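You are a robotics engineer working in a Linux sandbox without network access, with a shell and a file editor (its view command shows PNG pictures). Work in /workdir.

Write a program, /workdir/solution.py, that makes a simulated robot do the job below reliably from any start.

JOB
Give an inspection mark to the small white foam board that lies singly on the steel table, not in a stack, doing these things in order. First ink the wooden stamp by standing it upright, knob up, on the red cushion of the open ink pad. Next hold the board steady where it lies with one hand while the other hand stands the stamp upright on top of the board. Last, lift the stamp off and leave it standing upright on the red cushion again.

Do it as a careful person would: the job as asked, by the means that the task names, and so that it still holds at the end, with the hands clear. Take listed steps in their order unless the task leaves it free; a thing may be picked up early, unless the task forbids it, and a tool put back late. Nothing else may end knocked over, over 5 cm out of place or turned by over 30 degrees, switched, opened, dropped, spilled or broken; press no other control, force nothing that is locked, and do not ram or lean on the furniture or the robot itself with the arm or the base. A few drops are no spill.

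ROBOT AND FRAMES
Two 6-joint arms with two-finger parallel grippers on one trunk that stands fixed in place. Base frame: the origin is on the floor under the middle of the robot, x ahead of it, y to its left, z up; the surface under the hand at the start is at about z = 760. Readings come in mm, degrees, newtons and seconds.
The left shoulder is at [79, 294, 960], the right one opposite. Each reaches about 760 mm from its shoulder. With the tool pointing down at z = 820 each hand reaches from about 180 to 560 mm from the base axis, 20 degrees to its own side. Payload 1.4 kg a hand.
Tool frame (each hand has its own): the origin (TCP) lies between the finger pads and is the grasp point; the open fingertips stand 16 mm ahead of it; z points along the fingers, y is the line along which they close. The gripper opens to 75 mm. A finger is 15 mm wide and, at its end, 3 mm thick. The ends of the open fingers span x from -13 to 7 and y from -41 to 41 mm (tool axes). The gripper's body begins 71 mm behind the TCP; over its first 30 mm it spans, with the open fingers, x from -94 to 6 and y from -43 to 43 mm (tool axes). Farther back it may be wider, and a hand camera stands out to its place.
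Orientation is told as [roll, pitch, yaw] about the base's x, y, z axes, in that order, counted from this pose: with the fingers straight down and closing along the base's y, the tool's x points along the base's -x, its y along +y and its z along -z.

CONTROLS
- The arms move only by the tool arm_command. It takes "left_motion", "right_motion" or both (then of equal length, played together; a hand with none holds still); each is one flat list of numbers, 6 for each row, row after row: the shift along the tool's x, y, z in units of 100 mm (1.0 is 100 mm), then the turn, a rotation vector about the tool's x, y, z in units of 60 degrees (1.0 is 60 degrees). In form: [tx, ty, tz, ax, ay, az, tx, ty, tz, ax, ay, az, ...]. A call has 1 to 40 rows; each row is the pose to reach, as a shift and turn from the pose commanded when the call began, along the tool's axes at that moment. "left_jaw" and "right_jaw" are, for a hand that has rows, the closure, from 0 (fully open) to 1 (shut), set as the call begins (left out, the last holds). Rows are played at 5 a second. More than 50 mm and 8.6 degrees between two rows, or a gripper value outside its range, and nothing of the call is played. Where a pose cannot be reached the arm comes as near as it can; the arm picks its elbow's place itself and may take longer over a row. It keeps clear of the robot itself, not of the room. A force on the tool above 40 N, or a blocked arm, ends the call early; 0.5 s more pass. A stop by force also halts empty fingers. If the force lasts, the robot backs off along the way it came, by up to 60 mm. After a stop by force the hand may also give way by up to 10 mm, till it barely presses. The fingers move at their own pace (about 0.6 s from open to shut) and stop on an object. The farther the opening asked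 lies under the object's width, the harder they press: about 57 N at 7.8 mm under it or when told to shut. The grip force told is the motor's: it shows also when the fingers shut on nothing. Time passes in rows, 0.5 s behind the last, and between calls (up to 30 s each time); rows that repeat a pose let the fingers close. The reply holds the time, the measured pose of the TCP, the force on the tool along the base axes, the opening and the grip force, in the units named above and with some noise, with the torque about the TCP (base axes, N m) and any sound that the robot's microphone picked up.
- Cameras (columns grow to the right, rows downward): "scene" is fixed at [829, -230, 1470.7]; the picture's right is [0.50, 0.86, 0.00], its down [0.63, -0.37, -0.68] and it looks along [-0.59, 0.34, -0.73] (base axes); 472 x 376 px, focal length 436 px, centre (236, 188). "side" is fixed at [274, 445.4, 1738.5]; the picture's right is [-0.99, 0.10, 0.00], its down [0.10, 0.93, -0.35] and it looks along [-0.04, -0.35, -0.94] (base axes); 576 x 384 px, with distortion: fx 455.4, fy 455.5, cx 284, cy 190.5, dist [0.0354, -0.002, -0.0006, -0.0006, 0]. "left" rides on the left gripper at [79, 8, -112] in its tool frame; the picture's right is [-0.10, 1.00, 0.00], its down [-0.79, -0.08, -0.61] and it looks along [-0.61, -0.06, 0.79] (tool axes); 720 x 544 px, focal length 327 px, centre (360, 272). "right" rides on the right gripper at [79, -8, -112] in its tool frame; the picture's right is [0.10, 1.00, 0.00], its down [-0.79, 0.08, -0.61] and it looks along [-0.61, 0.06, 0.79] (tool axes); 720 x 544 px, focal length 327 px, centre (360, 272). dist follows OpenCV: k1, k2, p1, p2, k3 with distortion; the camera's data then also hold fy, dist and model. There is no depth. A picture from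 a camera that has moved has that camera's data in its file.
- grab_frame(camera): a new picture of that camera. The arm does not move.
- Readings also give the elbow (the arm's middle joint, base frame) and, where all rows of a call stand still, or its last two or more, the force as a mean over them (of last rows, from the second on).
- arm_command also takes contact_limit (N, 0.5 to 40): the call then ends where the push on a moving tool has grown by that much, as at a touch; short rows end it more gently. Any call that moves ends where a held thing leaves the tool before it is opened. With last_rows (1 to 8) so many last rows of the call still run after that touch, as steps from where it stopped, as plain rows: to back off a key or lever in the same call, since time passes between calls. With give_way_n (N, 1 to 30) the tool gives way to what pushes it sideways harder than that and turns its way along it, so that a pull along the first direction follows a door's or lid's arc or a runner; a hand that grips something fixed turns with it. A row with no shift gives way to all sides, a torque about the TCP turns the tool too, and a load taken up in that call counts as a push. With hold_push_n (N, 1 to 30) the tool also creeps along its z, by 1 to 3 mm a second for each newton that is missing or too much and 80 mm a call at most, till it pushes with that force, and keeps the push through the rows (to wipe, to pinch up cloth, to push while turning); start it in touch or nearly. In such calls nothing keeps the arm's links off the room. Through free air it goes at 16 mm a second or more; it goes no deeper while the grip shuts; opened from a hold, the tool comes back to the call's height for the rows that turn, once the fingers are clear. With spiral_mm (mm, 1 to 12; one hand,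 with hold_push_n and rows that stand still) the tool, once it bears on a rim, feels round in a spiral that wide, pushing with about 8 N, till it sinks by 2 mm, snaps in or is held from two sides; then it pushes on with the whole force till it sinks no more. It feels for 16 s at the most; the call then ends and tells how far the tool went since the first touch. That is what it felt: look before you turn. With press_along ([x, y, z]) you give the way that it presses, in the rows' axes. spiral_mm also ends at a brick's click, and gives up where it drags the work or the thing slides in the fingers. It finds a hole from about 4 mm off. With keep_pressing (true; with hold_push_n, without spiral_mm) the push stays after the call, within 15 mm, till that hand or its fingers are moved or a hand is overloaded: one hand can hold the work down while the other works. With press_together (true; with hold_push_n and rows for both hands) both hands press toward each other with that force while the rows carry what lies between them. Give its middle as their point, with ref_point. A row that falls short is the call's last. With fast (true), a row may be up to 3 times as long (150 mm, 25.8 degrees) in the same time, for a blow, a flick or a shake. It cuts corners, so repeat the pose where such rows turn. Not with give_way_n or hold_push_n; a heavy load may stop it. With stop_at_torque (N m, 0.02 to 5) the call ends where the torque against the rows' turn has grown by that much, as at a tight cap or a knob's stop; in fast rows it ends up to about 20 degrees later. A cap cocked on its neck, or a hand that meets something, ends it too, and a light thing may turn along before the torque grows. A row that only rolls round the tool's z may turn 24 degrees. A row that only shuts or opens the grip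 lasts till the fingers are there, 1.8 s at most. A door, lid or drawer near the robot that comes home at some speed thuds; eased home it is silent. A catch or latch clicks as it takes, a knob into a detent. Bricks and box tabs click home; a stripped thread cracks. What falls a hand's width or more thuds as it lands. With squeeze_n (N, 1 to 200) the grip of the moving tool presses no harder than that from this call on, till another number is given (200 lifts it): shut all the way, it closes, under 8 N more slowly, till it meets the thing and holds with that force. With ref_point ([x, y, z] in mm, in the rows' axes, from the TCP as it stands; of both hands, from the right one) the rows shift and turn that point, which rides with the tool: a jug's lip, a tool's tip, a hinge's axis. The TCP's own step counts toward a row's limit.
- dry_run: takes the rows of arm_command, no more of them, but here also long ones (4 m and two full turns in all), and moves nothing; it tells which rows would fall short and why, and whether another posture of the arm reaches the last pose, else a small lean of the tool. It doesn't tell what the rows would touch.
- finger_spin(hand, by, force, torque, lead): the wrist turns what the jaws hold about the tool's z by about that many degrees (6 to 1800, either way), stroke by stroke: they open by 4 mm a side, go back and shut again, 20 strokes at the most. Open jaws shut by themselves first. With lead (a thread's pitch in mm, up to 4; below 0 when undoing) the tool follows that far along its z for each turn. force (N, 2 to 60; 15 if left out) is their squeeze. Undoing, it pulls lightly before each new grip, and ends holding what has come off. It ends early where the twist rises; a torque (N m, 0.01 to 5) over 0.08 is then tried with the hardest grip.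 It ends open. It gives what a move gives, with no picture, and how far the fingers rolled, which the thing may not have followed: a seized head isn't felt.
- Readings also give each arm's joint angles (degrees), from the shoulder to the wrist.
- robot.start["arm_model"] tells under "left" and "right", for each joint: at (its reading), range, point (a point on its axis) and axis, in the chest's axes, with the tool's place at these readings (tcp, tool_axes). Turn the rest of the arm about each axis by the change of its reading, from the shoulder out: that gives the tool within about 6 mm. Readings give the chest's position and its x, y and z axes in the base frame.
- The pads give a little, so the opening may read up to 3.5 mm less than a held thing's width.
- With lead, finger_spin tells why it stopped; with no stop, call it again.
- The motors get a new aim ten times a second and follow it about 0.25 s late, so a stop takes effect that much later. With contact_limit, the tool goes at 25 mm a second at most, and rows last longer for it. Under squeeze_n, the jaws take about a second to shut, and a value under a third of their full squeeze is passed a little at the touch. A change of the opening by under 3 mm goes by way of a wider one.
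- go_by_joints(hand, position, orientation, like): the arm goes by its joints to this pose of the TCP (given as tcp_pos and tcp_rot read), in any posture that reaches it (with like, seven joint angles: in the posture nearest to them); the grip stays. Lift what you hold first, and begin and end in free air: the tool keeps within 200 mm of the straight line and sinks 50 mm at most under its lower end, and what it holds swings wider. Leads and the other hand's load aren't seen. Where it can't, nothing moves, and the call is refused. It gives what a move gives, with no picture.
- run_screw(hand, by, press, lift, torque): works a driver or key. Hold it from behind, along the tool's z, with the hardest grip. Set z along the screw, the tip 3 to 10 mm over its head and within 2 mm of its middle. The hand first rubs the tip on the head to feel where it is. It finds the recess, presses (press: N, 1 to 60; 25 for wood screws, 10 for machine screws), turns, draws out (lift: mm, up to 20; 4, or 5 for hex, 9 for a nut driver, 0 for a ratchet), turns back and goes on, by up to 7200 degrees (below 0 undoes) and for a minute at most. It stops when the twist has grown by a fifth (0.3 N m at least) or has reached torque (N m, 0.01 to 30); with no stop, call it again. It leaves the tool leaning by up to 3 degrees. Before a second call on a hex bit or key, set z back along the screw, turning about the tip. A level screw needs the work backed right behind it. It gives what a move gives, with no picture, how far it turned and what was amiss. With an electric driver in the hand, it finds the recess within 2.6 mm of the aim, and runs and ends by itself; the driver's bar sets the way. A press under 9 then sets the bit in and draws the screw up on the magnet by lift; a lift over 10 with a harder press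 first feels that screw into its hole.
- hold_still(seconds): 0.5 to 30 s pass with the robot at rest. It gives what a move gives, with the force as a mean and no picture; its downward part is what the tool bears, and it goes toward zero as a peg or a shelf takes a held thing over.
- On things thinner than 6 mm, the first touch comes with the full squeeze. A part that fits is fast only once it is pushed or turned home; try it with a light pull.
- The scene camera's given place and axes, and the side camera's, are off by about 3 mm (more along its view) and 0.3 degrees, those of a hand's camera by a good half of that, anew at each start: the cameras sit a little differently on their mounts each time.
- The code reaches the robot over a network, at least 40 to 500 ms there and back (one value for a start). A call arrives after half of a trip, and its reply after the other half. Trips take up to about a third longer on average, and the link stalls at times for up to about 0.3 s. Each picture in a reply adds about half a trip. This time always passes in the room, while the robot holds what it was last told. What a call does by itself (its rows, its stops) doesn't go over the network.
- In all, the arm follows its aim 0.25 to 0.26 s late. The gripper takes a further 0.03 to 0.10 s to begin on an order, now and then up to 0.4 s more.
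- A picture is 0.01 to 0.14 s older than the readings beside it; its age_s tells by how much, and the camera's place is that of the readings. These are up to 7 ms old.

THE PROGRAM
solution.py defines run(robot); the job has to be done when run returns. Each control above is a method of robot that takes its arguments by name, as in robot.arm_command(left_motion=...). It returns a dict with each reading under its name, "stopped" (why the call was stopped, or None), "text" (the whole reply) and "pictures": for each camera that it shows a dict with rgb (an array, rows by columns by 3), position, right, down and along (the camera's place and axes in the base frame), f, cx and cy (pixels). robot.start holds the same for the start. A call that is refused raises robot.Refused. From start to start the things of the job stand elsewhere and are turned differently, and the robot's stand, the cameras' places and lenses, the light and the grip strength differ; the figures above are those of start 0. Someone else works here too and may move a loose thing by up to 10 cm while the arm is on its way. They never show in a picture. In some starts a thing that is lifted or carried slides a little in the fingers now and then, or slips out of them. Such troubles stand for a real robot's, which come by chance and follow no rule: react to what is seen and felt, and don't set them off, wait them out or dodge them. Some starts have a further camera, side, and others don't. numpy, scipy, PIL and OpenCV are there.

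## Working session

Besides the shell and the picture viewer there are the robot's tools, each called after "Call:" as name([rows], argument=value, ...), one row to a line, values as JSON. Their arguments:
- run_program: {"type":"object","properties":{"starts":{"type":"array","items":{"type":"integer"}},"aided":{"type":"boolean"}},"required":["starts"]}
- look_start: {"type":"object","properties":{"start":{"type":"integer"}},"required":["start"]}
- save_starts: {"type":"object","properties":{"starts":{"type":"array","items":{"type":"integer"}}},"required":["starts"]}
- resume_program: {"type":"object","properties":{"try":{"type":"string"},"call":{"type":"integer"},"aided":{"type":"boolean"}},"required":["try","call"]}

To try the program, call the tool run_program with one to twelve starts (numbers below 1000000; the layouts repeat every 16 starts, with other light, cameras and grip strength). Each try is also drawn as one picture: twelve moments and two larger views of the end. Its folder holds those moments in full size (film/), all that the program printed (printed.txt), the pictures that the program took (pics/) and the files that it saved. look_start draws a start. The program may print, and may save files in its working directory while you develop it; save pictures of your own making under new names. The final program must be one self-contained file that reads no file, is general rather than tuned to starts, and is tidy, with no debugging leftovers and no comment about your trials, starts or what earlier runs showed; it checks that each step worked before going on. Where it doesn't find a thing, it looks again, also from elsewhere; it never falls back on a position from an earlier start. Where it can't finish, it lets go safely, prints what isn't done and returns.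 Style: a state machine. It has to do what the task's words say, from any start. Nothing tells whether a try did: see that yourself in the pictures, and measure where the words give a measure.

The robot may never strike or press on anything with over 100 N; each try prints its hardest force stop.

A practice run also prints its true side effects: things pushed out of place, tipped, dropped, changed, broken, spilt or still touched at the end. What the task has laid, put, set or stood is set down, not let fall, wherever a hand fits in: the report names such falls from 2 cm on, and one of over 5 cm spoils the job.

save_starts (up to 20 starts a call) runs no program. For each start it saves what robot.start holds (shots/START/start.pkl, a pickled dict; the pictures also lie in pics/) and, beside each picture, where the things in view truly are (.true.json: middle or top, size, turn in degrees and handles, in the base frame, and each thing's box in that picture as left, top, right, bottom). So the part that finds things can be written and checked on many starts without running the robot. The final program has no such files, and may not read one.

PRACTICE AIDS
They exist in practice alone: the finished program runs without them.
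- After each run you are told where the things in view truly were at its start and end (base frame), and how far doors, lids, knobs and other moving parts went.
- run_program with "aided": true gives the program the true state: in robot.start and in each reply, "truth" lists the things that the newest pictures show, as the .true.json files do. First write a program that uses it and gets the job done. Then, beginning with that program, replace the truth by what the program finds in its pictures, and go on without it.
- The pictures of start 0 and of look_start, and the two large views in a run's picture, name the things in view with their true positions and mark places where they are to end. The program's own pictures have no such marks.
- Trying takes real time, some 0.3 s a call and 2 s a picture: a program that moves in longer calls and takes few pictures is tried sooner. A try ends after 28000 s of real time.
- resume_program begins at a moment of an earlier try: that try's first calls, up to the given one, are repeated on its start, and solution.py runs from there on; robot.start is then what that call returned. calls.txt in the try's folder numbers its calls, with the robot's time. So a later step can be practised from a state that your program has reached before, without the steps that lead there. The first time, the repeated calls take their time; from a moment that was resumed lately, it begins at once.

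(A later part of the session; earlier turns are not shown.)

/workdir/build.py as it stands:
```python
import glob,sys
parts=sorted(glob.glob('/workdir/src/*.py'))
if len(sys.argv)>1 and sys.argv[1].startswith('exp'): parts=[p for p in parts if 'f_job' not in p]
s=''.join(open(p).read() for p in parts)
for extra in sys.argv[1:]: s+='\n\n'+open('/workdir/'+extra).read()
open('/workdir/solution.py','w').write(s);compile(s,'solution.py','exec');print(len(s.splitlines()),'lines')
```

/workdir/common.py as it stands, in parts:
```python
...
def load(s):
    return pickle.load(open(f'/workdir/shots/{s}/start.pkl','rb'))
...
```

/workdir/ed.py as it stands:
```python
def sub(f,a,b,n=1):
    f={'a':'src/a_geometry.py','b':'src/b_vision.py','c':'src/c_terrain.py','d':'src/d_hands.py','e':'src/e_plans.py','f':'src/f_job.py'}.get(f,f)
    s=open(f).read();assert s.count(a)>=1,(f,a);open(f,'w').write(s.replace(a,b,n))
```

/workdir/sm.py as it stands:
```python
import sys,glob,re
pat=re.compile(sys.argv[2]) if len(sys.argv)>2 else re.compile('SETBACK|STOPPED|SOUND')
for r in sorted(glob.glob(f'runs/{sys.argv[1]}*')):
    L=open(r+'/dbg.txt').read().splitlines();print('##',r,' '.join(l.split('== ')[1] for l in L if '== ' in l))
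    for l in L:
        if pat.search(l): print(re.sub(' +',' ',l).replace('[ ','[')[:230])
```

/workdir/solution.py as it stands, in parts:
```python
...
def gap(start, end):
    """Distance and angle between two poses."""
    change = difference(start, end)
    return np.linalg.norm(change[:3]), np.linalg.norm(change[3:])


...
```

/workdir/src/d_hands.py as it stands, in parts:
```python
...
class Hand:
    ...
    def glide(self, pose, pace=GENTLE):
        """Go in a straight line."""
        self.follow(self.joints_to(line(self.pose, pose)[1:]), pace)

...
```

```bash
cd /workdir && cat > t_st.py <<'EOF'
import pickle,numpy as np,glob,sys
np.set_printoptions(precision=2,suppress=True,linewidth=200,floatmode='fixed',sign=' ')
for f in sorted(glob.glob(f'runs/{sys.argv[1]}*/fr.pkl')):
    L=pickle.load(open(f,'rb'))
    for key in dict.fromkeys((x[0],x[1]) for x in L):
        R=np.array([x[2] for x in L if x[:2]==key]);lag=[x[3] for x in L if x[:2]==key][-1]
        print(f[5:16],key,'rms mm',np.sqrt((R[...,0]**2).mean(0)),'max',R[...,0].max(0),'deg',np.sqrt((R[...,1]**2).mean(0)),lag.ravel())
EOF
python t_st.py 016
```

```text
016_start11 ('right', 'old') rms mm [ 4.42  3.83  3.65] max [ 8.72  8.80  6.43] deg [ 0.69  0.39  0.51] [-0.14 -1.30  0.46 -0.50 -0.21  0.04  0.15  0.43  0.47 -0.05  0.53  0.16]
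016_start11 ('right', 2.5) rms mm [ 2.16  2.98  1.52] max [ 4.25  5.51  2.88] deg [ 0.39  0.40  0.27] [-0.34 -0.80 -0.52 -0.18 -0.32 -0.35  0.16  1.01  0.45  0.75  0.57  0.14]
016_start11 ('right', 6.0) rms mm [ 2.23  2.50  2.36] max [ 3.62  4.41  4.82] deg [ 0.40  0.37  0.42] [-0.22 -1.00 -0.45 -0.31 -0.43 -0.21  0.25  0.75  0.60  0.42  0.43  0.28]
016_start11 ('right', 1.0) rms mm [ 2.81  1.86  1.83] max [ 7.38  3.96  4.02] deg [ 0.34  0.26  0.31] [-0.25 -0.95 -0.30 -0.29 -0.71 -0.23  0.38  0.54  0.50  0.35  0.40  0.38]
016_start11 ('left', 'old') rms mm [ 1.45  1.09  1.68] max [ 2.20  1.60  3.37] deg [ 0.46  0.46  0.53] [ 0.14  0.09 -0.74 -0.12 -0.43  0.19  0.24  0.62  0.37  0.57  0.37  0.54]
016_start11 ('left', 2.5) rms mm [ 1.19  1.11  1.09] max [ 1.70  1.72  1.61] deg [ 0.39  0.29  0.27] [-0.11 -0.45 -0.65 -0.12 -0.56 -0.16  0.30  0.28  0.48  0.44  0.62  0.22]
016_start11 ('left', 6.0) rms mm [ 1.92  1.50  1.28] max [ 3.12  2.74  1.90] deg [ 0.35  0.37  0.31] [-0.18 -0.28 -0.53 -0.22 -0.61 -0.14  0.48  0.33  0.26  0.61  0.57  0.25]
016_start11 ('left', 1.0) rms mm [ 1.68  1.28  1.21] max [ 3.46  2.22  1.95] deg [ 0.36  0.29  0.23] [-0.26 -0.37 -0.47 -0.18 -0.68 -0.05  0.28  0.21  0.27  0.27  0.44  0.05]
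016_start14 ('right', 'old') rms mm [ 3.69  2.36  2.54] max [ 7.25  4.92  4.14] deg [ 0.67  0.39  0.47] [-0.29 -0.69 -0.96  0.01  0.01 -0.15 -0.02  0.87 -0.25  0.45  0.63  0.13]
016_start14 ('right', 2.5) rms mm [ 2.59  1.35  1.38] max [ 5.20  1.91  2.15] deg [ 0.42  0.26  0.17] [-0.16 -0.91 -0.62 -0.67 -0.31 -0.24  0.21  0.76  0.59  0.32  0.49  0.27]
016_start14 ('right', 6.0) rms mm [ 2.82  3.30  1.64] max [ 6.67  7.95  2.44] deg [ 0.46  0.49  0.30] [-0.12 -0.93 -1.16 -0.36 -0.30 -0.25  0.17  1.09  0.31  0.83  0.40  0.19]
016_start14 ('right', 1.0) rms mm [ 3.13  2.10  2.08] max [ 7.72  3.56  3.75] deg [ 0.53  0.27  0.28] [-0.27 -0.74 -0.42 -0.09 -0.53 -0.37  0.23  0.70  0.10  0.21  0.62  0.20]
016_start14 ('left', 'old') rms mm [ 1.51  1.11  1.52] max [ 2.44  1.95  1.99] deg [ 0.46  0.37  0.49] [-0.17 -0.15 -0.22 -0.53 -0.52 -0.16  0.66  0.32  0.48  0.71  0.63  0.65]
016_start14 ('left', 2.5) rms mm [ 0.84  1.28  1.13] max [ 1.23  2.68  2.08] deg [ 0.36  0.36  0.28] [-0.04 -0.15 -0.44 -0.36 -0.52 -0.05  0.34  0.43  0.39  0.31  0.35  0.30]
016_start14 ('left', 6.0) rms mm [ 1.50  1.51  1.12] max [ 2.87  3.51  1.64] deg [ 0.35  0.37  0.35] [-0.04 -0.12 -0.53 -0.40 -0.64 -0.13  0.36  0.38  0.44  0.29  0.34  0.26]
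016_start14 ('left', 1.0) rms mm [ 1.46  1.72  1.15] max [ 2.35  3.11  1.73] deg [ 0.32  0.30  0.24] [-0.12 -0.39 -0.48 -0.18 -0.60 -0.13  0.24  0.32  0.31  0.29  0.42  0.33]
```

```bash
cd /workdir && python - <<'EOF'
from ed import sub
sub('d','''        self.lag += 0.35 * (self.lag == leads[-1]) * (commands[-1] - self.joints - self.lag)
''','''        built_up = self.lag == leads[-1]
        self.lag += 0.35 * built_up * (commands[-1] - self.joints - self.lag)
''')
sub('d','''        for _ in range(4):
            distance, angle = gap(self.pose, pose)
            if distance < 2 and angle < 1:
                return
            self.glide(pose)
        if gap(self.pose, pose)[0] > 6:''','''        for tolerance in (2, 2, 2.5, 3, 4, 5):
            distance, angle = gap(self.pose, pose)
            if distance < tolerance and angle < tolerance / 2:
                return
            self.glide(pose)
        if gap(self.pose, pose)[0] > 7:''')
EOF
python build.py dbg.py
```

```text
1520 lines
```

Call:
run_program(starts=[17,18,19,20,21,22,23,24], aided=true)

```text
start 17: the program ran to its end; ended at 177 s after 98 calls; force stops 0; side effects: none; picture: runs/017_start17/film.png
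truly, at the start (base frame, mm): inspection stamp middle [445.0, -92.0, 798.0], turned 5.0 degrees; ink pad top [377.0, 333.0, 774.0], turned 111.0 degrees; white foam block middle [531.0, 86.0, 777.0], turned -162.0 degrees; ink pad middle [343.0, 320.0, 768.0], turned 111.0 degrees; check scale tare button middle [546.0, -461.0, 779.0], slid to -0.0 (shut 0.0, open 2.0); bottom tongue flap middle [578.0, 478.0, 775.0], turned to -2.6 degrees (shut 90.0, open 0.0); bottom tongue flap middle [589.0, 480.0, 791.0], turned to -3.5 degrees (shut 90.0, open 0.0); bottom tongue flap middle [587.0, 481.0, 788.0], turned to -3.8 degrees (shut 90.0, open 0.0); bottom tongue flap middle [586.0, 483.0, 785.0], turned to -3.2 degrees (shut 90.0, open 0.0); bottom tongue flap middle [585.0, 485.0, 781.0], turned to -2.5 degrees (shut 90.0, open 0.0); bottom tongue flap middle [584.0, 486.0, 778.0], turned to -2.3 degrees (shut 90.0, open 0.0); bottom tongue flap middle [602.0, 478.0, 794.0], turned to -3.7 degrees (shut 90.0, open 0.0); zero key middle [539.0, -247.0, 797.0], slid to -0.0 (shut 0.0, open 5.0); bottom tongue flap middle [615.0, 474.0, 800.0], turned to -3.5 degrees (shut 90.0, open 0.0); bottom tongue flap middle [584.0, 484.0, 766.0], turned to -1.7 degrees (shut 90.0, open 0.0); bottom tongue flap middle [586.0, 486.0, 763.0], turned to -1.0 degrees (shut 90.0, open 0.0)
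truly, at the end (base frame, mm): inspection stamp middle [376.0, 332.0, 812.0], turned 111.0 degrees; ink pad top [377.0, 333.0, 774.0], turned 111.0 degrees; white foam block middle [530.0, 85.0, 777.0], turned -162.0 degrees; ink pad middle [344.0, 320.0, 768.0], turned 111.0 degrees; check scale tare button middle [546.0, -461.0, 779.0], slid to -0.0 (shut 0.0, open 2.0); zero key middle [539.0, -247.0, 797.0], slid to -0.0 (shut 0.0, open 5.0); count key middle [539.0, -208.0, 797.0], slid to -0.0 (shut 0.0, open 5.0); second hooked bottom flap middle [580.0, 456.0, 773.0], turned to 2.5 degrees (shut 90.0, open 0.0); bottom tongue flap middle [578.0, 478.0, 775.0], turned to -2.6 degrees (shut 90.0, open 0.0); bottom tongue flap middle [589.0, 480.0, 791.0], turned to -3.5 degrees (shut 90.0, open 0.0); bottom tongue flap middle [587.0, 481.0, 788.0], turned to -3.8 degrees (shut 90.0, open 0.0); second hooked bottom flap middle [593.0, 458.0, 789.0], turned to 3.7 degrees (shut 90.0, open 0.0); second hooked bottom flap middle [591.0, 460.0, 786.0], turned to 3.5 degrees (shut 90.0, open 0.0); second hooked bottom flap middle [582.0, 458.0, 770.0], turned to 2.2 degrees (shut 90.0, open 0.0); bottom tongue flap middle [586.0, 483.0, 785.0], turned to -3.2 degrees (shut 90.0, open 0.0); second hooked bottom flap middle [590.0, 462.0, 783.0], turned to 2.7 degrees (shut 90.0, open 0.0)
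truly, parts that move: check scale tare button slides from 0 (shut) to 2 (open) mm: -0 at the start, -0 to -0 on the way, -0 at the end; bottom tongue flap turns from 90 (shut) to 0 (open) degrees: -2.6 at the start, -2.6 to -2.6 on the way, -2.6 at the end; bottom tongue flap turns from 90 (shut) to 0 (open) degrees: -3.5 at the start, -3.5 to -3.5 on the way, -3.5 at the end; bottom tongue flap turns from 90 (shut) to 0 (open) degrees: -3.8 at the start, -3.8 to -3.8 on the way, -3.8 at the end; bottom tongue flap turns from 90 (shut) to 0 (open) degrees: -3.2 at the start, -3.2 to -3.2 on the way, -3.2 at the end; bottom tongue flap turns from 90 (shut) to 0 (open) degrees: -2.5 at the start, -2.5 to -2.5 on the way, -2.5 at the end; bottom tongue flap turns from 90 (shut) to 0 (open) degrees: -2.3 at the start, -2.3 to -2.3 on the way, -2.3 at the end; bottom tongue flap turns from 90 (shut) to 0 (open) degrees: -3.7 at the start, -3.7 to -3.7 on the way, -3.7 at the end
The board is marked, and the stamp stands on its cushion.

start 18: the program ran to its end; ended at 173 s after 77 calls; force stops 0; side effects: none; picture: runs/017_start18/film.png
truly, at the start (base frame, mm): inspection stamp middle [392.0, -122.0, 798.0], turned 90.0 degrees; ink pad top [454.0, 217.0, 774.0], turned -5.0 degrees; white foam block middle [501.0, 18.0, 777.0], turned 95.0 degrees; ink pad middle [457.0, 253.0, 768.0], turned -5.0 degrees; count key middle [539.0, -208.0, 797.0], slid to -0.0 (shut 0.0, open 5.0); zero key middle [539.0, -247.0, 797.0], slid to -0.0 (shut 0.0, open 5.0); tally counter middle [555.0, -225.0, 783.0], turned -90.0 degrees; second hooked bottom flap middle [580.0, 456.0, 773.0], turned to 2.5 degrees (shut 90.0, open 0.0); second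 hooked bottom flap middle [593.0, 458.0, 789.0], turned to 3.7 degrees (shut 90.0, open 0.0); second hooked bottom flap middle [591.0, 460.0, 786.0], turned to 3.5 degrees (shut 90.0, open 0.0); second hooked bottom flap middle [582.0, 458.0, 770.0], turned to 2.2 degrees (shut 90.0, open 0.0); second hooked bottom flap middle [590.0, 462.0, 783.0], turned to 2.7 degrees (shut 90.0, open 0.0); second hooked bottom flap middle [589.0, 463.0, 779.0], turned to 2.5 degrees (shut 90.0, open 0.0); second hooked bottom flap middle [584.0, 460.0, 767.0], turned to 2.0 degrees (shut 90.0, open 0.0); second hooked bottom flap middle [609.0, 457.0, 791.0], turned to 2.5 degrees (shut 90.0, open 0.0); second hooked bottom flap middle [588.0, 465.0, 776.0], turned to 2.3 degrees (shut 90.0, open 0.0)
truly, at the end (base frame, mm): inspection stamp middle [452.0, 220.0, 812.0], turned 177.0 degrees; ink pad top [454.0, 217.0, 774.0], turned -5.0 degrees; white foam block middle [500.0, 18.0, 777.0], turned 95.0 degrees; ink pad middle [457.0, 253.0, 768.0], turned -5.0 degrees; check scale tare button middle [546.0, -461.0, 779.0], slid to -0.0 (shut 0.0, open 2.0); zero key middle [539.0, -247.0, 797.0], slid to -0.0 (shut 0.0, open 5.0); second hooked bottom flap middle [580.0, 456.0, 773.0], turned to 2.5 degrees (shut 90.0, open 0.0); second hooked bottom flap middle [593.0, 458.0, 789.0], turned to 3.7 degrees (shut 90.0, open 0.0); bottom tongue flap middle [589.0, 480.0, 791.0], turned to -3.5 degrees (shut 90.0, open 0.0); count key middle [539.0, -208.0, 797.0], slid to -0.0 (shut 0.0, open 5.0); bottom tongue flap middle [602.0, 478.0, 794.0], turned to -3.7 degrees (shut 90.0, open 0.0); second hooked bottom flap middle [609.0, 457.0, 791.0], turned to 2.5 degrees (shut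 90.0, open 0.0); bottom tongue flap middle [615.0, 474.0, 800.0], turned to -3.5 degrees (shut 90.0, open 0.0); second hooked bottom flap middle [623.0, 453.0, 798.0], turned to 3.6 degrees (shut 90.0, open 0.0); gold label sticker middle [545.0, -545.0, 760.0], turned -90.0 degrees; tally counter middle [555.0, -225.0, 783.0], turned -90.0 degrees
truly, parts that move: count key slides from 0 (shut) to 5 (open) mm: -0 at the start, -0 to -0 on the way, -0 at the end; zero key slides from 0 (shut) to 5 (open) mm: -0 at the start, -0 to -0 on the way, -0 at the end; second hooked bottom flap turns from 90 (shut) to 0 (open) degrees: 2.5 at the start, 2.5 to 2.5 on the way, 2.5 at the end; second hooked bottom flap turns from 90 (shut) to 0 (open) degrees: 3.7 at the start, 3.7 to 3.7 on the way, 3.7 at the end; second hooked bottom flap turns from 90 (shut) to 0 (open) degrees: 3.5 at the start, 3.5 to 3.5 on the way, 3.5 at the end; second hooked bottom flap turns from 90 (shut) to 0 (open) degrees: 2.2 at the start, 2.2 to 2.2 on the way, 2.2 at the end; second hooked bottom flap turns from 90 (shut) to 0 (open) degrees: 2.7 at the start, 2.7 to 2.7 on the way, 2.7 at the end; second hooked bottom flap turns from 90 (shut) to 0 (open) degrees: 2.5 at the start, 2.5 to 2.5 on the way, 2.5 at the end
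The board is marked, and the stamp stands on its cushion.

start 19: the program ran to its end; ended at 146 s after 79 calls; force stops 0; side effects: none; picture: runs/017_start19/film.png
truly, at the start (base frame, mm): inspection stamp middle [332.0, 33.0, 798.0], turned 33.0 degrees; ink pad top [289.0, 178.0, 774.0], turned -1.0 degrees; white foam block middle [555.0, -12.0, 777.0], turned -15.0 degrees; ink pad middle [290.0, 214.0, 768.0], turned -1.0 degrees; count key middle [489.0, -208.0, 797.0], slid to -0.0 (shut 0.0, open 5.0); zero key middle [489.0, -247.0, 797.0], slid to -0.0 (shut 0.0, open 5.0); tally counter middle [505.0, -225.0, 783.0], turned -90.0 degrees; check scale tare button middle [496.0, -460.0, 779.0], slid to -0.0 (shut 0.0, open 2.0); check scale middle [585.0, -410.0, 769.0], turned -93.0 degrees; second hooked bottom flap middle [530.0, 456.0, 773.0], turned to 2.5 degrees (shut 90.0, open 0.0)
truly, at the end (base frame, mm): inspection stamp middle [293.0, 177.0, 812.0], turned -1.0 degrees; ink pad top [293.0, 176.0, 774.0], turned -1.0 degrees; white foam block middle [556.0, -10.0, 777.0], turned -14.0 degrees; ink pad middle [294.0, 212.0, 768.0], turned -1.0 degrees; check scale tare button middle [496.0, -460.0, 779.0], slid to -0.0 (shut 0.0, open 2.0); zero key middle [489.0, -247.0, 797.0], slid to -0.0 (shut 0.0, open 5.0); second hooked bottom flap middle [530.0, 456.0, 773.0], turned to 2.5 degrees (shut 90.0, open 0.0); second hooked bottom flap middle [543.0, 458.0, 789.0], turned to 3.7 degrees (shut 90.0, open 0.0); bottom tongue flap middle [539.0, 480.0, 791.0], turned to -3.5 degrees (shut 90.0, open 0.0); bottom tongue flap middle [537.0, 481.0, 788.0], turned to -3.8 degrees (shut 90.0, open 0.0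); bottom tongue flap middle [528.0, 478.0, 775.0], turned to -2.6 degrees (shut 90.0, open 0.0); bottom tongue flap middle [552.0, 478.0, 794.0], turned to -3.7 degrees (shut 90.0, open 0.0); second hooked bottom flap middle [558.0, 457.0, 791.0], turned to 2.5 degrees (shut 90.0, open 0.0); bottom tongue flap middle [565.0, 474.0, 800.0], turned to -3.5 degrees (shut 90.0, open 0.0); bottom tongue flap middle [562.0, 481.0, 797.0], turned to -3.7 degrees (shut 90.0, open 0.0); second hooked bottom flap middle [573.0, 453.0, 798.0], turned to 3.6 degrees (shut 90.0, open 0.0)
truly, parts that move: count key slides from 0 (shut) to 5 (open) mm: -0 at the start, -0 to -0 on the way, -0 at the end; zero key slides from 0 (shut) to 5 (open) mm: -0 at the start, -0 to -0 on the way, -0 at the end; check scale tare button slides from 0 (shut) to 2 (open) mm: -0 at the start, -0 to -0 on the way, -0 at the end; second hooked bottom flap turns from 90 (shut) to 0 (open) degrees: 2.5 at the start, 2.5 to 2.5 on the way, 2.5 at the end; second hooked bottom flap turns from 90 (shut) to 0 (open) degrees: 2.5 at the start, 2.5 to 2.5 on the way, 2.5 at the end; second hooked bottom flap turns from 90 (shut) to 0 (open) degrees: 3.7 at the start, 3.7 to 3.7 on the way, 3.7 at the end; bottom tongue flap turns from 90 (shut) to 0 (open) degrees: -3.5 at the start, -3.5 to -3.5 on the way, -3.5 at the end; second hooked bottom flap turns from 90 (shut) to 0 (open) degrees: 3.5 at the start, 3.5 to 3.5 on the way, 3.5 at the end
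The board is marked, and the stamp stands on its cushion.

start 20: the program ran to its end; ended at 179 s after 86 calls; force stops 0; side effects: none; picture: runs/017_start20/film.png
truly, at the start (base frame, mm): inspection stamp middle [399.0, -188.0, 798.0], turned -61.0 degrees; ink pad top [406.0, 181.0, 774.0], turned 99.0 degrees; white foam block middle [601.0, 16.0, 777.0], turned 56.0 degrees; ink pad middle [370.0, 175.0, 768.0], turned 99.0 degrees; count key middle [489.0, -258.0, 797.0], slid to -0.0 (shut 0.0, open 5.0); zero key middle [489.0, -297.0, 797.0], slid to -0.0 (shut 0.0, open 5.0); tally counter middle [505.0, -275.0, 783.0], turned -90.0 degrees; second hooked bottom flap middle [530.0, 406.0, 773.0], turned to 2.5 degrees (shut 90.0, open 0.0); second hooked bottom flap middle [543.0, 408.0, 789.0], turned to 3.7 degrees (shut 90.0, open 0.0); second hooked bottom flap middle [541.0, 410.0, 786.0], turned to 3.5 degrees (shut 90.0, open 0.0); second hooked bottom flap middle [532.0, 408.0, 770.0], turned to 2.2 degrees (shut 90.0, open 0.0); second hooked bottom flap middle [540.0, 412.0, 783.0], turned to 2.7 degrees (shut 90.0, open 0.0); second hooked bottom flap middle [539.0, 413.0, 779.0], turned to 2.5 degrees (shut 90.0, open 0.0); second hooked bottom flap middle [559.0, 407.0, 791.0], turned to 2.5 degrees (shut 90.0, open 0.0); second hooked bottom flap middle [534.0, 410.0, 767.0], turned to 2.0 degrees (shut 90.0, open 0.0); second hooked bottom flap middle [538.0, 415.0, 776.0], turned to 2.3 degrees (shut 90.0, open 0.0)
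truly, at the end (base frame, mm): inspection stamp middle [406.0, 183.0, 812.0], turned -82.0 degrees; ink pad top [408.0, 181.0, 774.0], turned 99.0 degrees; white foam block middle [651.0, 80.0, 777.0], turned 58.0 degrees; zero key middle [489.0, -297.0, 797.0], slid to -0.0 (shut 0.0, open 5.0); count key middle [489.0, -258.0, 797.0], slid to -0.0 (shut 0.0, open 5.0); check scale tare button middle [496.0, -511.0, 779.0], slid to -0.0 (shut 0.0, open 2.0); bottom tongue flap middle [539.0, 430.0, 791.0], turned to -3.5 degrees (shut 90.0, open 0.0); bottom tongue flap middle [537.0, 431.0, 788.0], turned to -3.8 degrees (shut 90.0, open 0.0); bottom tongue flap middle [528.0, 428.0, 775.0], turned to -2.6 degrees (shut 90.0, open 0.0); bottom tongue flap middle [536.0, 433.0, 785.0], turned to -3.2 degrees (shut 90.0, open 0.0); bottom tongue flap middle [535.0, 435.0, 781.0], turned to -2.5 degrees (shut 90.0, open 0.0); second hooked bottom flap middle [530.0, 406.0, 773.0], turned to 2.5 degrees (shut 90.0, open 0.0); second hooked bottom flap middle [543.0, 408.0, 789.0], turned to 3.7 degrees (shut 90.0, open 0.0); second hooked bottom flap middle [541.0, 410.0, 786.0], turned to 3.5 degrees (shut 90.0, open 0.0); bottom tongue flap middle [534.0, 436.0, 778.0], turned to -2.3 degrees (shut 90.0, open 0.0); bottom tongue flap middle [530.0, 430.0, 772.0], turned to -2.5 degrees (shut 90.0, open 0.0)
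truly, parts that move: count key slides from 0 (shut) to 5 (open) mm: -0 at the start, -0 to -0 on the way, -0 at the end; zero key slides from 0 (shut) to 5 (open) mm: -0 at the start, -0 to -0 on the way, -0 at the end; second hooked bottom flap turns from 90 (shut) to 0 (open) degrees: 2.5 at the start, 2.5 to 2.5 on the way, 2.5 at the end; second hooked bottom flap turns from 90 (shut) to 0 (open) degrees: 3.7 at the start, 3.7 to 3.7 on the way, 3.7 at the end; second hooked bottom flap turns from 90 (shut) to 0 (open) degrees: 3.5 at the start, 3.5 to 3.5 on the way, 3.5 at the end; second hooked bottom flap turns from 90 (shut) to 0 (open) degrees: 2.2 at the start, 2.2 to 2.2 on the way, 2.2 at the end; second hooked bottom flap turns from 90 (shut) to 0 (open) degrees: 2.7 at the start, 2.7 to 2.7 on the way, 2.7 at the end; second hooked bottom flap turns from 90 (shut) to 0 (open) degrees: 2.5 at the start, 2.5 to 2.5 on the way, 2.5 at the end
The board is marked, and the stamp stands on its cushion.

start 21: the program ran to its end; ended at 158 s after 74 calls; force stops 0; side effects: none; picture: runs/017_start21/film.png
truly, at the start (base frame, mm): inspection stamp middle [327.0, -67.0, 798.0], turned 104.0 degrees; ink pad top [283.0, 274.0, 774.0], turned -100.0 degrees; white foam block middle [475.0, -54.0, 777.0], turned 41.0 degrees; count key middle [439.0, -258.0, 797.0], slid to -0.0 (shut 0.0, open 5.0); zero key middle [439.0, -297.0, 797.0], slid to -0.0 (shut 0.0, open 5.0); ink pad middle [319.0, 268.0, 768.0], turned -100.0 degrees; tally counter middle [455.0, -275.0, 783.0], turned -90.0 degrees; second hooked bottom flap middle [493.0, 408.0, 789.0], turned to 3.7 degrees (shut 90.0, open 0.0); second hooked bottom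 flap middle [480.0, 406.0, 773.0], turned to 2.5 degrees (shut 90.0, open 0.0); second hooked bottom flap middle [491.0, 410.0, 786.0], turned to 3.5 degrees (shut 90.0, open 0.0); second hooked bottom flap middle [490.0, 412.0, 783.0], turned to 2.7 degrees (shut 90.0, open 0.0); second hooked bottom flap middle [509.0, 407.0, 791.0], turned to 2.5 degrees (shut 90.0, open 0.0); second hooked bottom flap middle [489.0, 413.0, 779.0], turned to 2.5 degrees (shut 90.0, open 0.0); second hooked bottom flap middle [523.0, 403.0, 798.0], turned to 3.6 degrees (shut 90.0, open 0.0); second hooked bottom flap middle [488.0, 415.0, 776.0], turned to 2.3 degrees (shut 90.0, open 0.0); bottom tongue flap middle [489.0, 430.0, 791.0], turned to -3.5 degrees (shut 90.0, open 0.0)
truly, at the end (base frame, mm): inspection stamp middle [281.0, 276.0, 812.0], turned 81.0 degrees; ink pad top [286.0, 273.0, 774.0], turned -100.0 degrees; white foam block middle [476.0, -53.0, 777.0], turned 41.0 degrees; ink pad middle [321.0, 267.0, 768.0], turned -100.0 degrees; zero key middle [439.0, -297.0, 797.0], slid to -0.0 (shut 0.0, open 5.0); bottom tongue flap middle [489.0, 430.0, 791.0], turned to -3.5 degrees (shut 90.0, open 0.0); bottom tongue flap middle [487.0, 431.0, 788.0], turned to -3.8 degrees (shut 90.0, open 0.0); second hooked bottom flap middle [493.0, 408.0, 789.0], turned to 3.7 degrees (shut 90.0, open 0.0); bottom tongue flap middle [478.0, 428.0, 775.0], turned to -2.6 degrees (shut 90.0, open 0.0); second hooked bottom flap middle [480.0, 406.0, 773.0], turned to 2.5 degrees (shut 90.0, open 0.0); bottom tongue flap middle [485.0, 435.0, 781.0], turned to -2.5 degrees (shut 90.0, open 0.0); count key middle [439.0, -258.0, 797.0], slid to -0.0 (shut 0.0, open 5.0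); bottom tongue flap middle [502.0, 428.0, 794.0], turned to -3.7 degrees (shut 90.0, open 0.0); check scale tare button middle [446.0, -511.0, 779.0], slid to -0.0 (shut 0.0, open 2.0); second hooked bottom flap middle [509.0, 407.0, 791.0], turned to 2.5 degrees (shut 90.0, open 0.0); bottom tongue flap middle [515.0, 424.0, 800.0], turned to -3.5 degrees (shut 90.0, open 0.0)
truly, parts that move: count key slides from 0 (shut) to 5 (open) mm: -0 at the start, -0 to -0 on the way, -0 at the end; zero key slides from 0 (shut) to 5 (open) mm: -0 at the start, -0 to -0 on the way, -0 at the end; second hooked bottom flap turns from 90 (shut) to 0 (open) degrees: 3.7 at the start, 3.7 to 3.7 on the way, 3.7 at the end; second hooked bottom flap turns from 90 (shut) to 0 (open) degrees: 2.5 at the start, 2.5 to 2.5 on the way, 2.5 at the end; second hooked bottom flap turns from 90 (shut) to 0 (open) degrees: 3.5 at the start, 3.5 to 3.5 on the way, 3.5 at the end; second hooked bottom flap turns from 90 (shut) to 0 (open) degrees: 2.7 at the start, 2.7 to 2.7 on the way, 2.7 at the end; second hooked bottom flap turns from 90 (shut) to 0 (open) degrees: 2.5 at the start, 2.5 to 2.5 on the way, 2.5 at the end; second hooked bottom flap turns from 90 (shut) to 0 (open) degrees: 2.5 at the start, 2.5 to 2.5 on the way, 2.5 at the end
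The board is marked, and the stamp stands on its cushion.

start 22: the program ran to its end; ended at 150 s after 78 calls; force stops 0; side effects: none; picture: runs/017_start22/film.png
truly, at the start (base frame, mm): inspection stamp middle [291.0, -136.0, 798.0], turned -89.0 degrees; ink pad top [290.0, 237.0, 774.0], turned -48.0 degrees; white foam block middle [342.0, 8.0, 777.0], turned -48.0 degrees; ink pad middle [317.0, 261.0, 768.0], turned -48.0 degrees; count key middle [439.0, -258.0, 797.0], slid to -0.0 (shut 0.0, open 5.0); zero key middle [439.0, -297.0, 797.0], slid to -0.0 (shut 0.0, open 5.0); tally counter middle [455.0, -275.0, 783.0], turned -90.0 degrees; second hooked bottom flap middle [493.0, 408.0, 789.0], turned to 3.7 degrees (shut 90.0, open 0.0); second hooked bottom flap middle [480.0, 406.0, 773.0], turned to 2.5 degrees (shut 90.0, open 0.0); second hooked bottom flap middle [491.0, 410.0, 786.0], turned to 3.5 degrees (shut 90.0, open 0.0); second hooked bottom flap middle [490.0, 412.0, 783.0], turned to 2.7 degrees (shut 90.0, open 0.0); second hooked bottom flap middle [508.0, 407.0, 791.0], turned to 2.5 degrees (shut 90.0, open 0.0); second hooked bottom flap middle [489.0, 413.0, 779.0], turned to 2.5 degrees (shut 90.0, open 0.0); second hooked bottom flap middle [523.0, 403.0, 798.0], turned to 3.6 degrees (shut 90.0, open 0.0); second hooked bottom flap middle [488.0, 415.0, 776.0], turned to 2.3 degrees (shut 90.0, open 0.0); bottom tongue flap middle [489.0, 430.0, 791.0], turned to -3.5 degrees (shut 90.0, open 0.0)
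truly, at the end (base frame, mm): inspection stamp middle [291.0, 235.0, 812.0], turned -48.0 degrees; ink pad top [290.0, 237.0, 774.0], turned -48.0 degrees; white foam block middle [340.0, 10.0, 777.0], turned -48.0 degrees; zero key middle [439.0, -297.0, 797.0], slid to -0.0 (shut 0.0, open 5.0); ink pad middle [317.0, 261.0, 768.0], turned -48.0 degrees; count key middle [439.0, -258.0, 797.0], slid to -0.0 (shut 0.0, open 5.0); bottom tongue flap middle [489.0, 430.0, 791.0], turned to -3.5 degrees (shut 90.0, open 0.0); bottom tongue flap middle [487.0, 431.0, 788.0], turned to -3.8 degrees (shut 90.0, open 0.0); second hooked bottom flap middle [493.0, 408.0, 789.0], turned to 3.7 degrees (shut 90.0, open 0.0); second hooked bottom flap middle [491.0, 410.0, 786.0], turned to 3.5 degrees (shut 90.0, open 0.0); bottom tongue flap middle [486.0, 433.0, 785.0], turned to -3.2 degrees (shut 90.0, open 0.0); second hooked bottom flap middle [480.0, 406.0, 773.0], turned to 2.5 degrees (shut 90.0, open 0.0); bottom tongue flap middle [478.0, 428.0, 775.0], turned to -2.6 degrees (shut 90.0, open 0.0); bottom tongue flap middle [485.0, 435.0, 781.0], turned to -2.5 degrees (shut 90.0, open 0.0); check scale tare button middle [446.0, -510.0, 779.0], slid to -0.0 (shut 0.0, open 2.0); bottom tongue flap middle [484.0, 436.0, 778.0], turned to -2.3 degrees (shut 90.0, open 0.0)
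truly, parts that move: count key slides from 0 (shut) to 5 (open) mm: -0 at the start, -0 to -0 on the way, -0 at the end; zero key slides from 0 (shut) to 5 (open) mm: -0 at the start, -0 to -0 on the way, -0 at the end; second hooked bottom flap turns from 90 (shut) to 0 (open) degrees: 3.7 at the start, 3.7 to 3.7 on the way, 3.7 at the end; second hooked bottom flap turns from 90 (shut) to 0 (open) degrees: 2.5 at the start, 2.5 to 2.5 on the way, 2.5 at the end; second hooked bottom flap turns from 90 (shut) to 0 (open) degrees: 3.5 at the start, 3.5 to 3.5 on the way, 3.5 at the end; second hooked bottom flap turns from 90 (shut) to 0 (open) degrees: 2.7 at the start, 2.7 to 2.7 on the way, 2.7 at the end; second hooked bottom flap turns from 90 (shut) to 0 (open) degrees: 2.5 at the start, 2.5 to 2.5 on the way, 2.5 at the end; second hooked bottom flap turns from 90 (shut) to 0 (open) degrees: 2.5 at the start, 2.5 to 2.5 on the way, 2.5 at the end
The board is marked, and the stamp stands on its cushion.

start 23: the program ran to its end; ended at 184 s after 80 calls; force stops 0; side effects: none; picture: runs/017_start23/film.png
truly, at the start (base frame, mm): inspection stamp middle [251.0, -32.0, 798.0], turned -93.0 degrees; ink pad top [381.0, 232.0, 774.0], turned -11.0 degrees; white foam block middle [368.0, 63.0, 777.0], turned -75.0 degrees; ink pad middle [388.0, 268.0, 768.0], turned -11.0 degrees; second hooked bottom flap middle [493.0, 408.0, 789.0], turned to 3.7 degrees (shut 90.0, open 0.0); second hooked bottom flap middle [491.0, 410.0, 786.0], turned to 3.5 degrees (shut 90.0, open 0.0); second hooked bottom flap middle [480.0, 406.0, 773.0], turned to 2.5 degrees (shut 90.0, open 0.0); second hooked bottom flap middle [490.0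, 412.0, 783.0], turned to 2.7 degrees (shut 90.0, open 0.0); second hooked bottom flap middle [509.0, 407.0, 791.0], turned to 2.5 degrees (shut 90.0, open 0.0); second hooked bottom flap middle [482.0, 408.0, 770.0], turned to 2.2 degrees (shut 90.0, open 0.0); second hooked bottom flap middle [489.0, 413.0, 779.0], turned to 2.5 degrees (shut 90.0, open 0.0); second hooked bottom flap middle [523.0, 403.0, 798.0], turned to 3.6 degrees (shut 90.0, open 0.0); bottom tongue flap middle [489.0, 430.0, 791.0], turned to -3.5 degrees (shut 90.0, open 0.0); second hooked bottom flap middle [488.0, 415.0, 776.0], turned to 2.3 degrees (shut 90.0, open 0.0); bottom tongue flap middle [487.0, 431.0, 788.0], turned to -3.8 degrees (shut 90.0, open 0.0); second hooked bottom flap middle [484.0, 410.0, 767.0], turned to 2.0 degrees (shut 90.0, open 0.0)
truly, at the end (base frame, mm): inspection stamp middle [380.0, 233.0, 812.0], turned -12.0 degrees; ink pad top [381.0, 232.0, 774.0], turned -11.0 degrees; white foam block middle [372.0, 5.0, 777.0], turned -75.0 degrees; zero key middle [439.0, -297.0, 797.0], slid to -0.0 (shut 0.0, open 5.0); ink pad middle [388.0, 268.0, 768.0], turned -11.0 degrees; count key middle [439.0, -258.0, 797.0], slid to -0.0 (shut 0.0, open 5.0); bottom tongue flap middle [489.0, 430.0, 791.0], turned to -3.5 degrees (shut 90.0, open 0.0); bottom tongue flap middle [487.0, 431.0, 788.0], turned to -3.8 degrees (shut 90.0, open 0.0); second hooked bottom flap middle [493.0, 408.0, 789.0], turned to 3.7 degrees (shut 90.0, open 0.0); second hooked bottom flap middle [491.0, 410.0, 786.0], turned to 3.5 degrees (shut 90.0, open 0.0); bottom tongue flap middle [486.0, 433.0, 785.0], turned to -3.2 degrees (shut 90.0, open 0.0); second hooked bottom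 flap middle [480.0, 406.0, 773.0], turned to 2.5 degrees (shut 90.0, open 0.0); bottom tongue flap middle [478.0, 428.0, 775.0], turned to -2.6 degrees (shut 90.0, open 0.0); second hooked bottom flap middle [490.0, 412.0, 783.0], turned to 2.7 degrees (shut 90.0, open 0.0); bottom tongue flap middle [485.0, 435.0, 781.0], turned to -2.5 degrees (shut 90.0, open 0.0); check scale tare button middle [446.0, -511.0, 779.0], slid to -0.0 (shut 0.0, open 2.0)
truly, parts that move: second hooked bottom flap turns from 90 (shut) to 0 (open) degrees: 3.7 at the start, 3.7 to 3.7 on the way, 3.7 at the end; second hooked bottom flap turns from 90 (shut) to 0 (open) degrees: 3.5 at the start, 3.5 to 3.5 on the way, 3.5 at the end; second hooked bottom flap turns from 90 (shut) to 0 (open) degrees: 2.5 at the start, 2.5 to 2.5 on the way, 2.5 at the end; second hooked bottom flap turns from 90 (shut) to 0 (open) degrees: 2.7 at the start, 2.7 to 2.7 on the way, 2.7 at the end; second hooked bottom flap turns from 90 (shut) to 0 (open) degrees: 2.5 at the start, 2.5 to 2.5 on the way, 2.5 at the end; second hooked bottom flap turns from 90 (shut) to 0 (open) degrees: 2.2 at the start, 2.2 to 2.2 on the way, 2.2 at the end; second hooked bottom flap turns from 90 (shut) to 0 (open) degrees: 2.5 at the start, 2.5 to 2.5 on the way, 2.5 at the end; second hooked bottom flap turns from 90 (shut) to 0 (open) degrees: 3.6 at the start, 3.6 to 3.6 on the way, 3.6 at the end
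The board is marked, and the stamp stands on its cushion.

start 24: the program ran to its end; ended at 145 s after 73 calls; force stops 0; side effects: none; picture: runs/017_start24/film.png
truly, at the start (base frame, mm): inspection stamp middle [339.0, -83.0, 798.0], turned -145.0 degrees; ink pad top [348.0, 233.0, 774.0], turned 156.0 degrees; white foam block middle [449.0, 26.0, 777.0], turned 171.0 degrees; ink pad middle [333.0, 200.0, 768.0], turned 156.0 degrees; count key middle [489.0, -258.0, 797.0], slid to -0.0 (shut 0.0, open 5.0); zero key middle [489.0, -297.0, 797.0], slid to -0.0 (shut 0.0, open 5.0); tally counter middle [505.0, -275.0, 783.0], turned -90.0 degrees; second hooked bottom flap middle [543.0, 408.0, 789.0], turned to 3.7 degrees (shut 90.0, open 0.0); second hooked bottom flap middle [530.0, 406.0, 773.0], turned to 2.5 degrees (shut 90.0, open 0.0); second hooked bottom flap middle [541.0, 410.0, 786.0], turned to 3.5 degrees (shut 90.0, open 0.0); second hooked bottom flap middle [540.0, 412.0, 783.0], turned to 2.7 degrees (shut 90.0, open 0.0); second hooked bottom flap middle [532.0, 408.0, 770.0], turned to 2.2 degrees (shut 90.0, open 0.0); second hooked bottom flap middle [539.0, 413.0, 779.0], turned to 2.5 degrees (shut 90.0, open 0.0); bottom tongue flap middle [539.0, 430.0, 791.0], turned to -3.5 degrees (shut 90.0, open 0.0); second hooked bottom flap middle [558.0, 407.0, 791.0], turned to 2.5 degrees (shut 90.0, open 0.0); second hooked bottom flap middle [538.0, 415.0, 776.0], turned to 2.3 degrees (shut 90.0, open 0.0)
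truly, at the end (base frame, mm): inspection stamp middle [349.0, 237.0, 812.0], turned -25.0 degrees; ink pad top [348.0, 233.0, 774.0], turned 155.0 degrees; white foam block middle [448.0, 27.0, 777.0], turned 171.0 degrees; ink pad middle [333.0, 200.0, 768.0], turned 155.0 degrees; zero key middle [489.0, -297.0, 797.0], slid to -0.0 (shut 0.0, open 5.0); count key middle [489.0, -258.0, 797.0], slid to -0.0 (shut 0.0, open 5.0); check scale tare button middle [496.0, -510.0, 779.0], slid to -0.0 (shut 0.0, open 2.0); bottom tongue flap middle [539.0, 430.0, 791.0], turned to -3.5 degrees (shut 90.0, open 0.0); bottom tongue flap middle [537.0, 431.0, 788.0], turned to -3.8 degrees (shut 90.0, open 0.0); bottom tongue flap middle [528.0, 428.0, 775.0], turned to -2.6 degrees (shut 90.0, open 0.0); second hooked bottom flap middle [530.0, 406.0, 773.0], turned to 2.5 degrees (shut 90.0, open 0.0); bottom tongue flap middle [536.0, 433.0, 785.0], turned to -3.2 degrees (shut 90.0, open 0.0); second hooked bottom flap middle [543.0, 408.0, 789.0], turned to 3.7 degrees (shut 90.0, open 0.0); second hooked bottom flap middle [541.0, 410.0, 786.0], turned to 3.5 degrees (shut 90.0, open 0.0); bottom tongue flap middle [535.0, 435.0, 781.0], turned to -2.5 degrees (shut 90.0, open 0.0); bottom tongue flap middle [534.0, 436.0, 778.0], turned to -2.3 degrees (shut 90.0, open 0.0)
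truly, parts that move: count key slides from 0 (shut) to 5 (open) mm: -0 at the start, -0 to -0 on the way, -0 at the end; zero key slides from 0 (shut) to 5 (open) mm: -0 at the start, -0 to -0 on the way, -0 at the end; second hooked bottom flap turns from 90 (shut) to 0 (open) degrees: 3.7 at the start, 3.7 to 3.7 on the way, 3.7 at the end; second hooked bottom flap turns from 90 (shut) to 0 (open) degrees: 2.5 at the start, 2.5 to 2.5 on the way, 2.5 at the end; second hooked bottom flap turns from 90 (shut) to 0 (open) degrees: 3.5 at the start, 3.5 to 3.5 on the way, 3.5 at the end; second hooked bottom flap turns from 90 (shut) to 0 (open) degrees: 2.7 at the start, 2.7 to 2.7 on the way, 2.7 at the end; second hooked bottom flap turns from 90 (shut) to 0 (open) degrees: 2.2 at the start, 2.2 to 2.2 on the way, 2.2 at the end; second hooked bottom flap turns from 90 (shut) to 0 (open) degrees: 2.5 at the start, 2.5 to 2.5 on the way, 2.5 at the end
The board is marked, and the stamp stands on its cushion.
```

```bash
cd /workdir && python sm.py 017
```

```text
## runs/017_start17 survey fetch ink hold mark put_back survey fetch fetch put_back survey
## runs/017_start18 survey fetch ink hold mark put_back survey
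## runs/017_start19 survey fetch ink hold mark put_back survey
## runs/017_start20 survey fetch ink hold hold mark put_back survey
## runs/017_start21 survey fetch ink hold mark put_back survey
## runs/017_start22 survey fetch fetch ink hold mark put_back survey
## runs/017_start23 survey fetch ink hold hold mark put_back survey
## runs/017_start24 survey fetch ink hold mark put_back survey
```

```bash
cd /workdir && python sm.py 017_start17 'find|==|held' | tail -26; python sm.py 017_start22 'find|==' | head -12
```

```text
[62 t 118] held (62, 'left') q0.92 [367.8 338.7 830.6] yaw 110 lean 0.3 d [-1.0 0.4 1.1 0.2 0.1 -0.1] | true [367.0, 333.0, 867.0] yaw 109.0 tilt 1 foot 829.0
[62 t 118] find (62, 'left') pad q0.89 [369.0 338.1 773.9] yaw 111 lean 0.2 err [0.6 5.0 4.4 -0.0 2.0 -0.7] 0.1s | true [377.0, 333.0, 774.0] yaw 111.0 tilt None foot 0
[65 t 122] held (65, 'left') q0.92 [369.3 338.1 773.8] yaw 112 lean 1.6 d [-0.9 -0.3 0.5 1.3 0.8 1.0] | true [371.0, 333.0, 813.0] yaw 111.0 tilt 2 foot 774.0
[68 t 126] held (68, 'left') q0.96 [369.0 338.4 773.4] yaw 112 lean 3.4 d [-1.8 1.1 -0.5 -1.1 2.9 0.2] | true [372.0, 333.0, 812.0] yaw 111.0 tilt 0 foot 774.0
[68 t 126] == survey
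[75 t 143] find (74, 'scene') board q0.99 [523.6 91.4 794.2] yaw 18 lean 0.5 err 0.1s | true [530.0, 85.0, 777.0] yaw -162.0 tilt 0 foot 760.0
[75 t 143] find (74, 'scene') pad q0.85 [367.3 343.8 774.0] yaw 111 lean 0.0 err 0.1s | true [377.0, 333.0, 774.0] yaw 111.0 tilt None foot 0
[75 t 143] find (75, 'side') pad q0.94 [376.6 328.9 773.9] yaw 111 lean 0.1 err 0.1s | true [377.0, 333.0, 774.0] yaw 111.0 tilt None foot 0
[75 t 143] find (74, 'scene') stamp q0.88 [349.4 358.6 760.0] yaw 112 lean 0.1 err 0.2s | true [372.0, 333.0, 812.0] yaw 111.0 tilt 0 foot 774.0
[75 t 143] == fetch
[77 t 147] find (77, 'left') stamp q0.98 [370.0 335.7 774.0] yaw 111 lean 0.1 err [0.6 5.0 6.6 1.4 -0.8 -0.7] 0.2s | true [372.0, 333.0, 812.0] yaw 111.0 tilt 0 foot 774.0
[77 t 147] == fetch
[79 t 152] find (79, 'left') stamp q0.98 [370.4 335.7 774.0] yaw 111 lean 0.1 err [0.4 4.9 5.0 0.0 -1.1 -1.0] 0.1s | true [372.0, 333.0, 812.0] yaw 111.0 tilt 0 foot 774.0
[81 t 155] find (81, 'left') stamp q0.97 [371.1 337.3 774.0] yaw 111 lean 0.0 err [-0.0 4.0 4.9 -0.1 -1.1 -1.2] 0.1s | true [372.0, 333.0, 812.0] yaw 111.0 tilt 0 foot 774.0
[86 t 162] held (86, 'left') q0.88 [370.0 336.8 792.2] yaw 111 lean 1.2 d [0.0 0.1 -0.6 -0.8 0.5 -0.1] | true [371.0, 334.0, 831.0] yaw 111.0 tilt 0 foot 792.0
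[86 t 162] == put_back
[88 t 164] held (88, 'left') q0.91 [377.7 328.8 795.0] yaw 111 lean 0.4 d [-0.4 0.1 0.1 -0.0 0.0 0.0] | true [378.0, 326.0, 834.0] yaw 112.0 tilt 1 foot 795.0
[88 t 164] find (88, 'left') pad q0.89 [375.5 333.7 773.9] yaw 111 lean 0.1 err [0.6 1.4 6.8 -0.1 -0.3 -0.8] 0.1s | true [377.0, 333.0, 774.0] yaw 111.0 tilt None foot 0
[91 t 167] held (91, 'left') q0.92 [374.0 332.8 775.0] yaw 111 lean 1.0 d [-1.5 -1.0 0.1 -0.6 0.9 -0.0] | true [375.0, 332.0, 812.0] yaw 111.0 tilt 0 foot 774.0
[94 t 171] held (94, 'left') q0.97 [374.4 332.7 775.3] yaw 111 lean 1.3 d [-0.0 -0.2 -0.2 -0.1 0.4 -0.1] | true [376.0, 332.0, 812.0] yaw 111.0 tilt 0 foot 774.0
[94 t 171] == survey
[98 t 177] find (97, 'scene') board q0.99 [523.6 91.3 794.3] yaw 18 lean 0.5 err 0.1s | true [530.0, 85.0, 777.0] yaw -162.0 tilt 0 foot 760.0
[98 t 177] find (97, 'scene') pad q0.83 [367.3 343.9 774.0] yaw 111 lean 0.0 err 0.1s | true [377.0, 333.0, 774.0] yaw 111.0 tilt None foot 0
[98 t 177] find (98, 'side') pad q0.94 [376.7 328.9 773.8] yaw 111 lean 0.1 err 0.1s | true [377.0, 333.0, 774.0] yaw 111.0 tilt None foot 0
[98 t 177] find (97, 'scene') stamp q0.88 [353.0 356.9 760.0] yaw 111 lean 0.1 err 0.7s | true [376.0, 332.0, 812.0] yaw 111.0 tilt 0 foot 774.0
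[98 t 177] find (98, 'side') stamp q0.96 [374.7 328.1 774.0] yaw 111 lean 0.1 err 0.1s | true [376.0, 332.0, 812.0] yaw 111.0 tilt 0 foot 774.0
## runs/017_start22 survey fetch fetch ink hold mark put_back survey
[0 t 0] == survey
[6 t 8] find (5, 'scene') board q1.00 [340.7 9.1 794.0] yaw 132 lean 0.2 err 0.1s | true [342.0, 8.0, 777.0] yaw -48.0 tilt 0 foot 760.0
[6 t 8] find (5, 'scene') pad q0.98 [288.0 238.1 774.0] yaw 132 lean 0.3 err 0.0s | true [290.0, 237.0, 774.0] yaw -48.0 tilt None foot 0
[6 t 8] find (5, 'scene') stamp q0.89 [290.4 -134.4 760.0] yaw 92 lean 0.1 err 0.1s | true [291.0, -136.0, 798.0] yaw -89.0 tilt 0 foot 760.0
[6 t 8] == fetch
[9 t 18] find (9, 'left') stamp q0.94 [283.3 -156.0 760.0] yaw 90 lean 0.1 err [-0.0 -0.0 0.2 2.3 -0.1 -0.0] 0.2s | true [291.0, -136.0, 798.0] yaw -89.0 tilt 0 foot 760.0
[9 t 18] == fetch
[11 t 20] find (11, 'left') stamp q0.96 [283.5 -155.2 760.0] yaw 90 lean 0.0 err [-0.1 -0.5 -0.5 2.7 -0.2 0.2] 0.2s | true [291.0, -136.0, 798.0] yaw -89.0 tilt 0 foot 760.0
[13 t 23] find (13, 'left') stamp q0.87 [283.0 -154.1 760.1] yaw 90 lean 0.1 err [0.2 -1.1 -3.1 3.6 -0.1 -0.0] 0.9s | true [291.0, -136.0, 798.0] yaw -89.0 tilt 0 foot 760.0
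[19 t 32] == ink
[21 t 38] find (21, 'left') pad q0.71 [291.6 234.8 773.9] yaw 132 lean 0.1 err [-1.8 0.7 -0.9 2.4 2.7 0.5] 0.1s | true [290.0, 237.0, 774.0] yaw -48.0 tilt None foot 0
```

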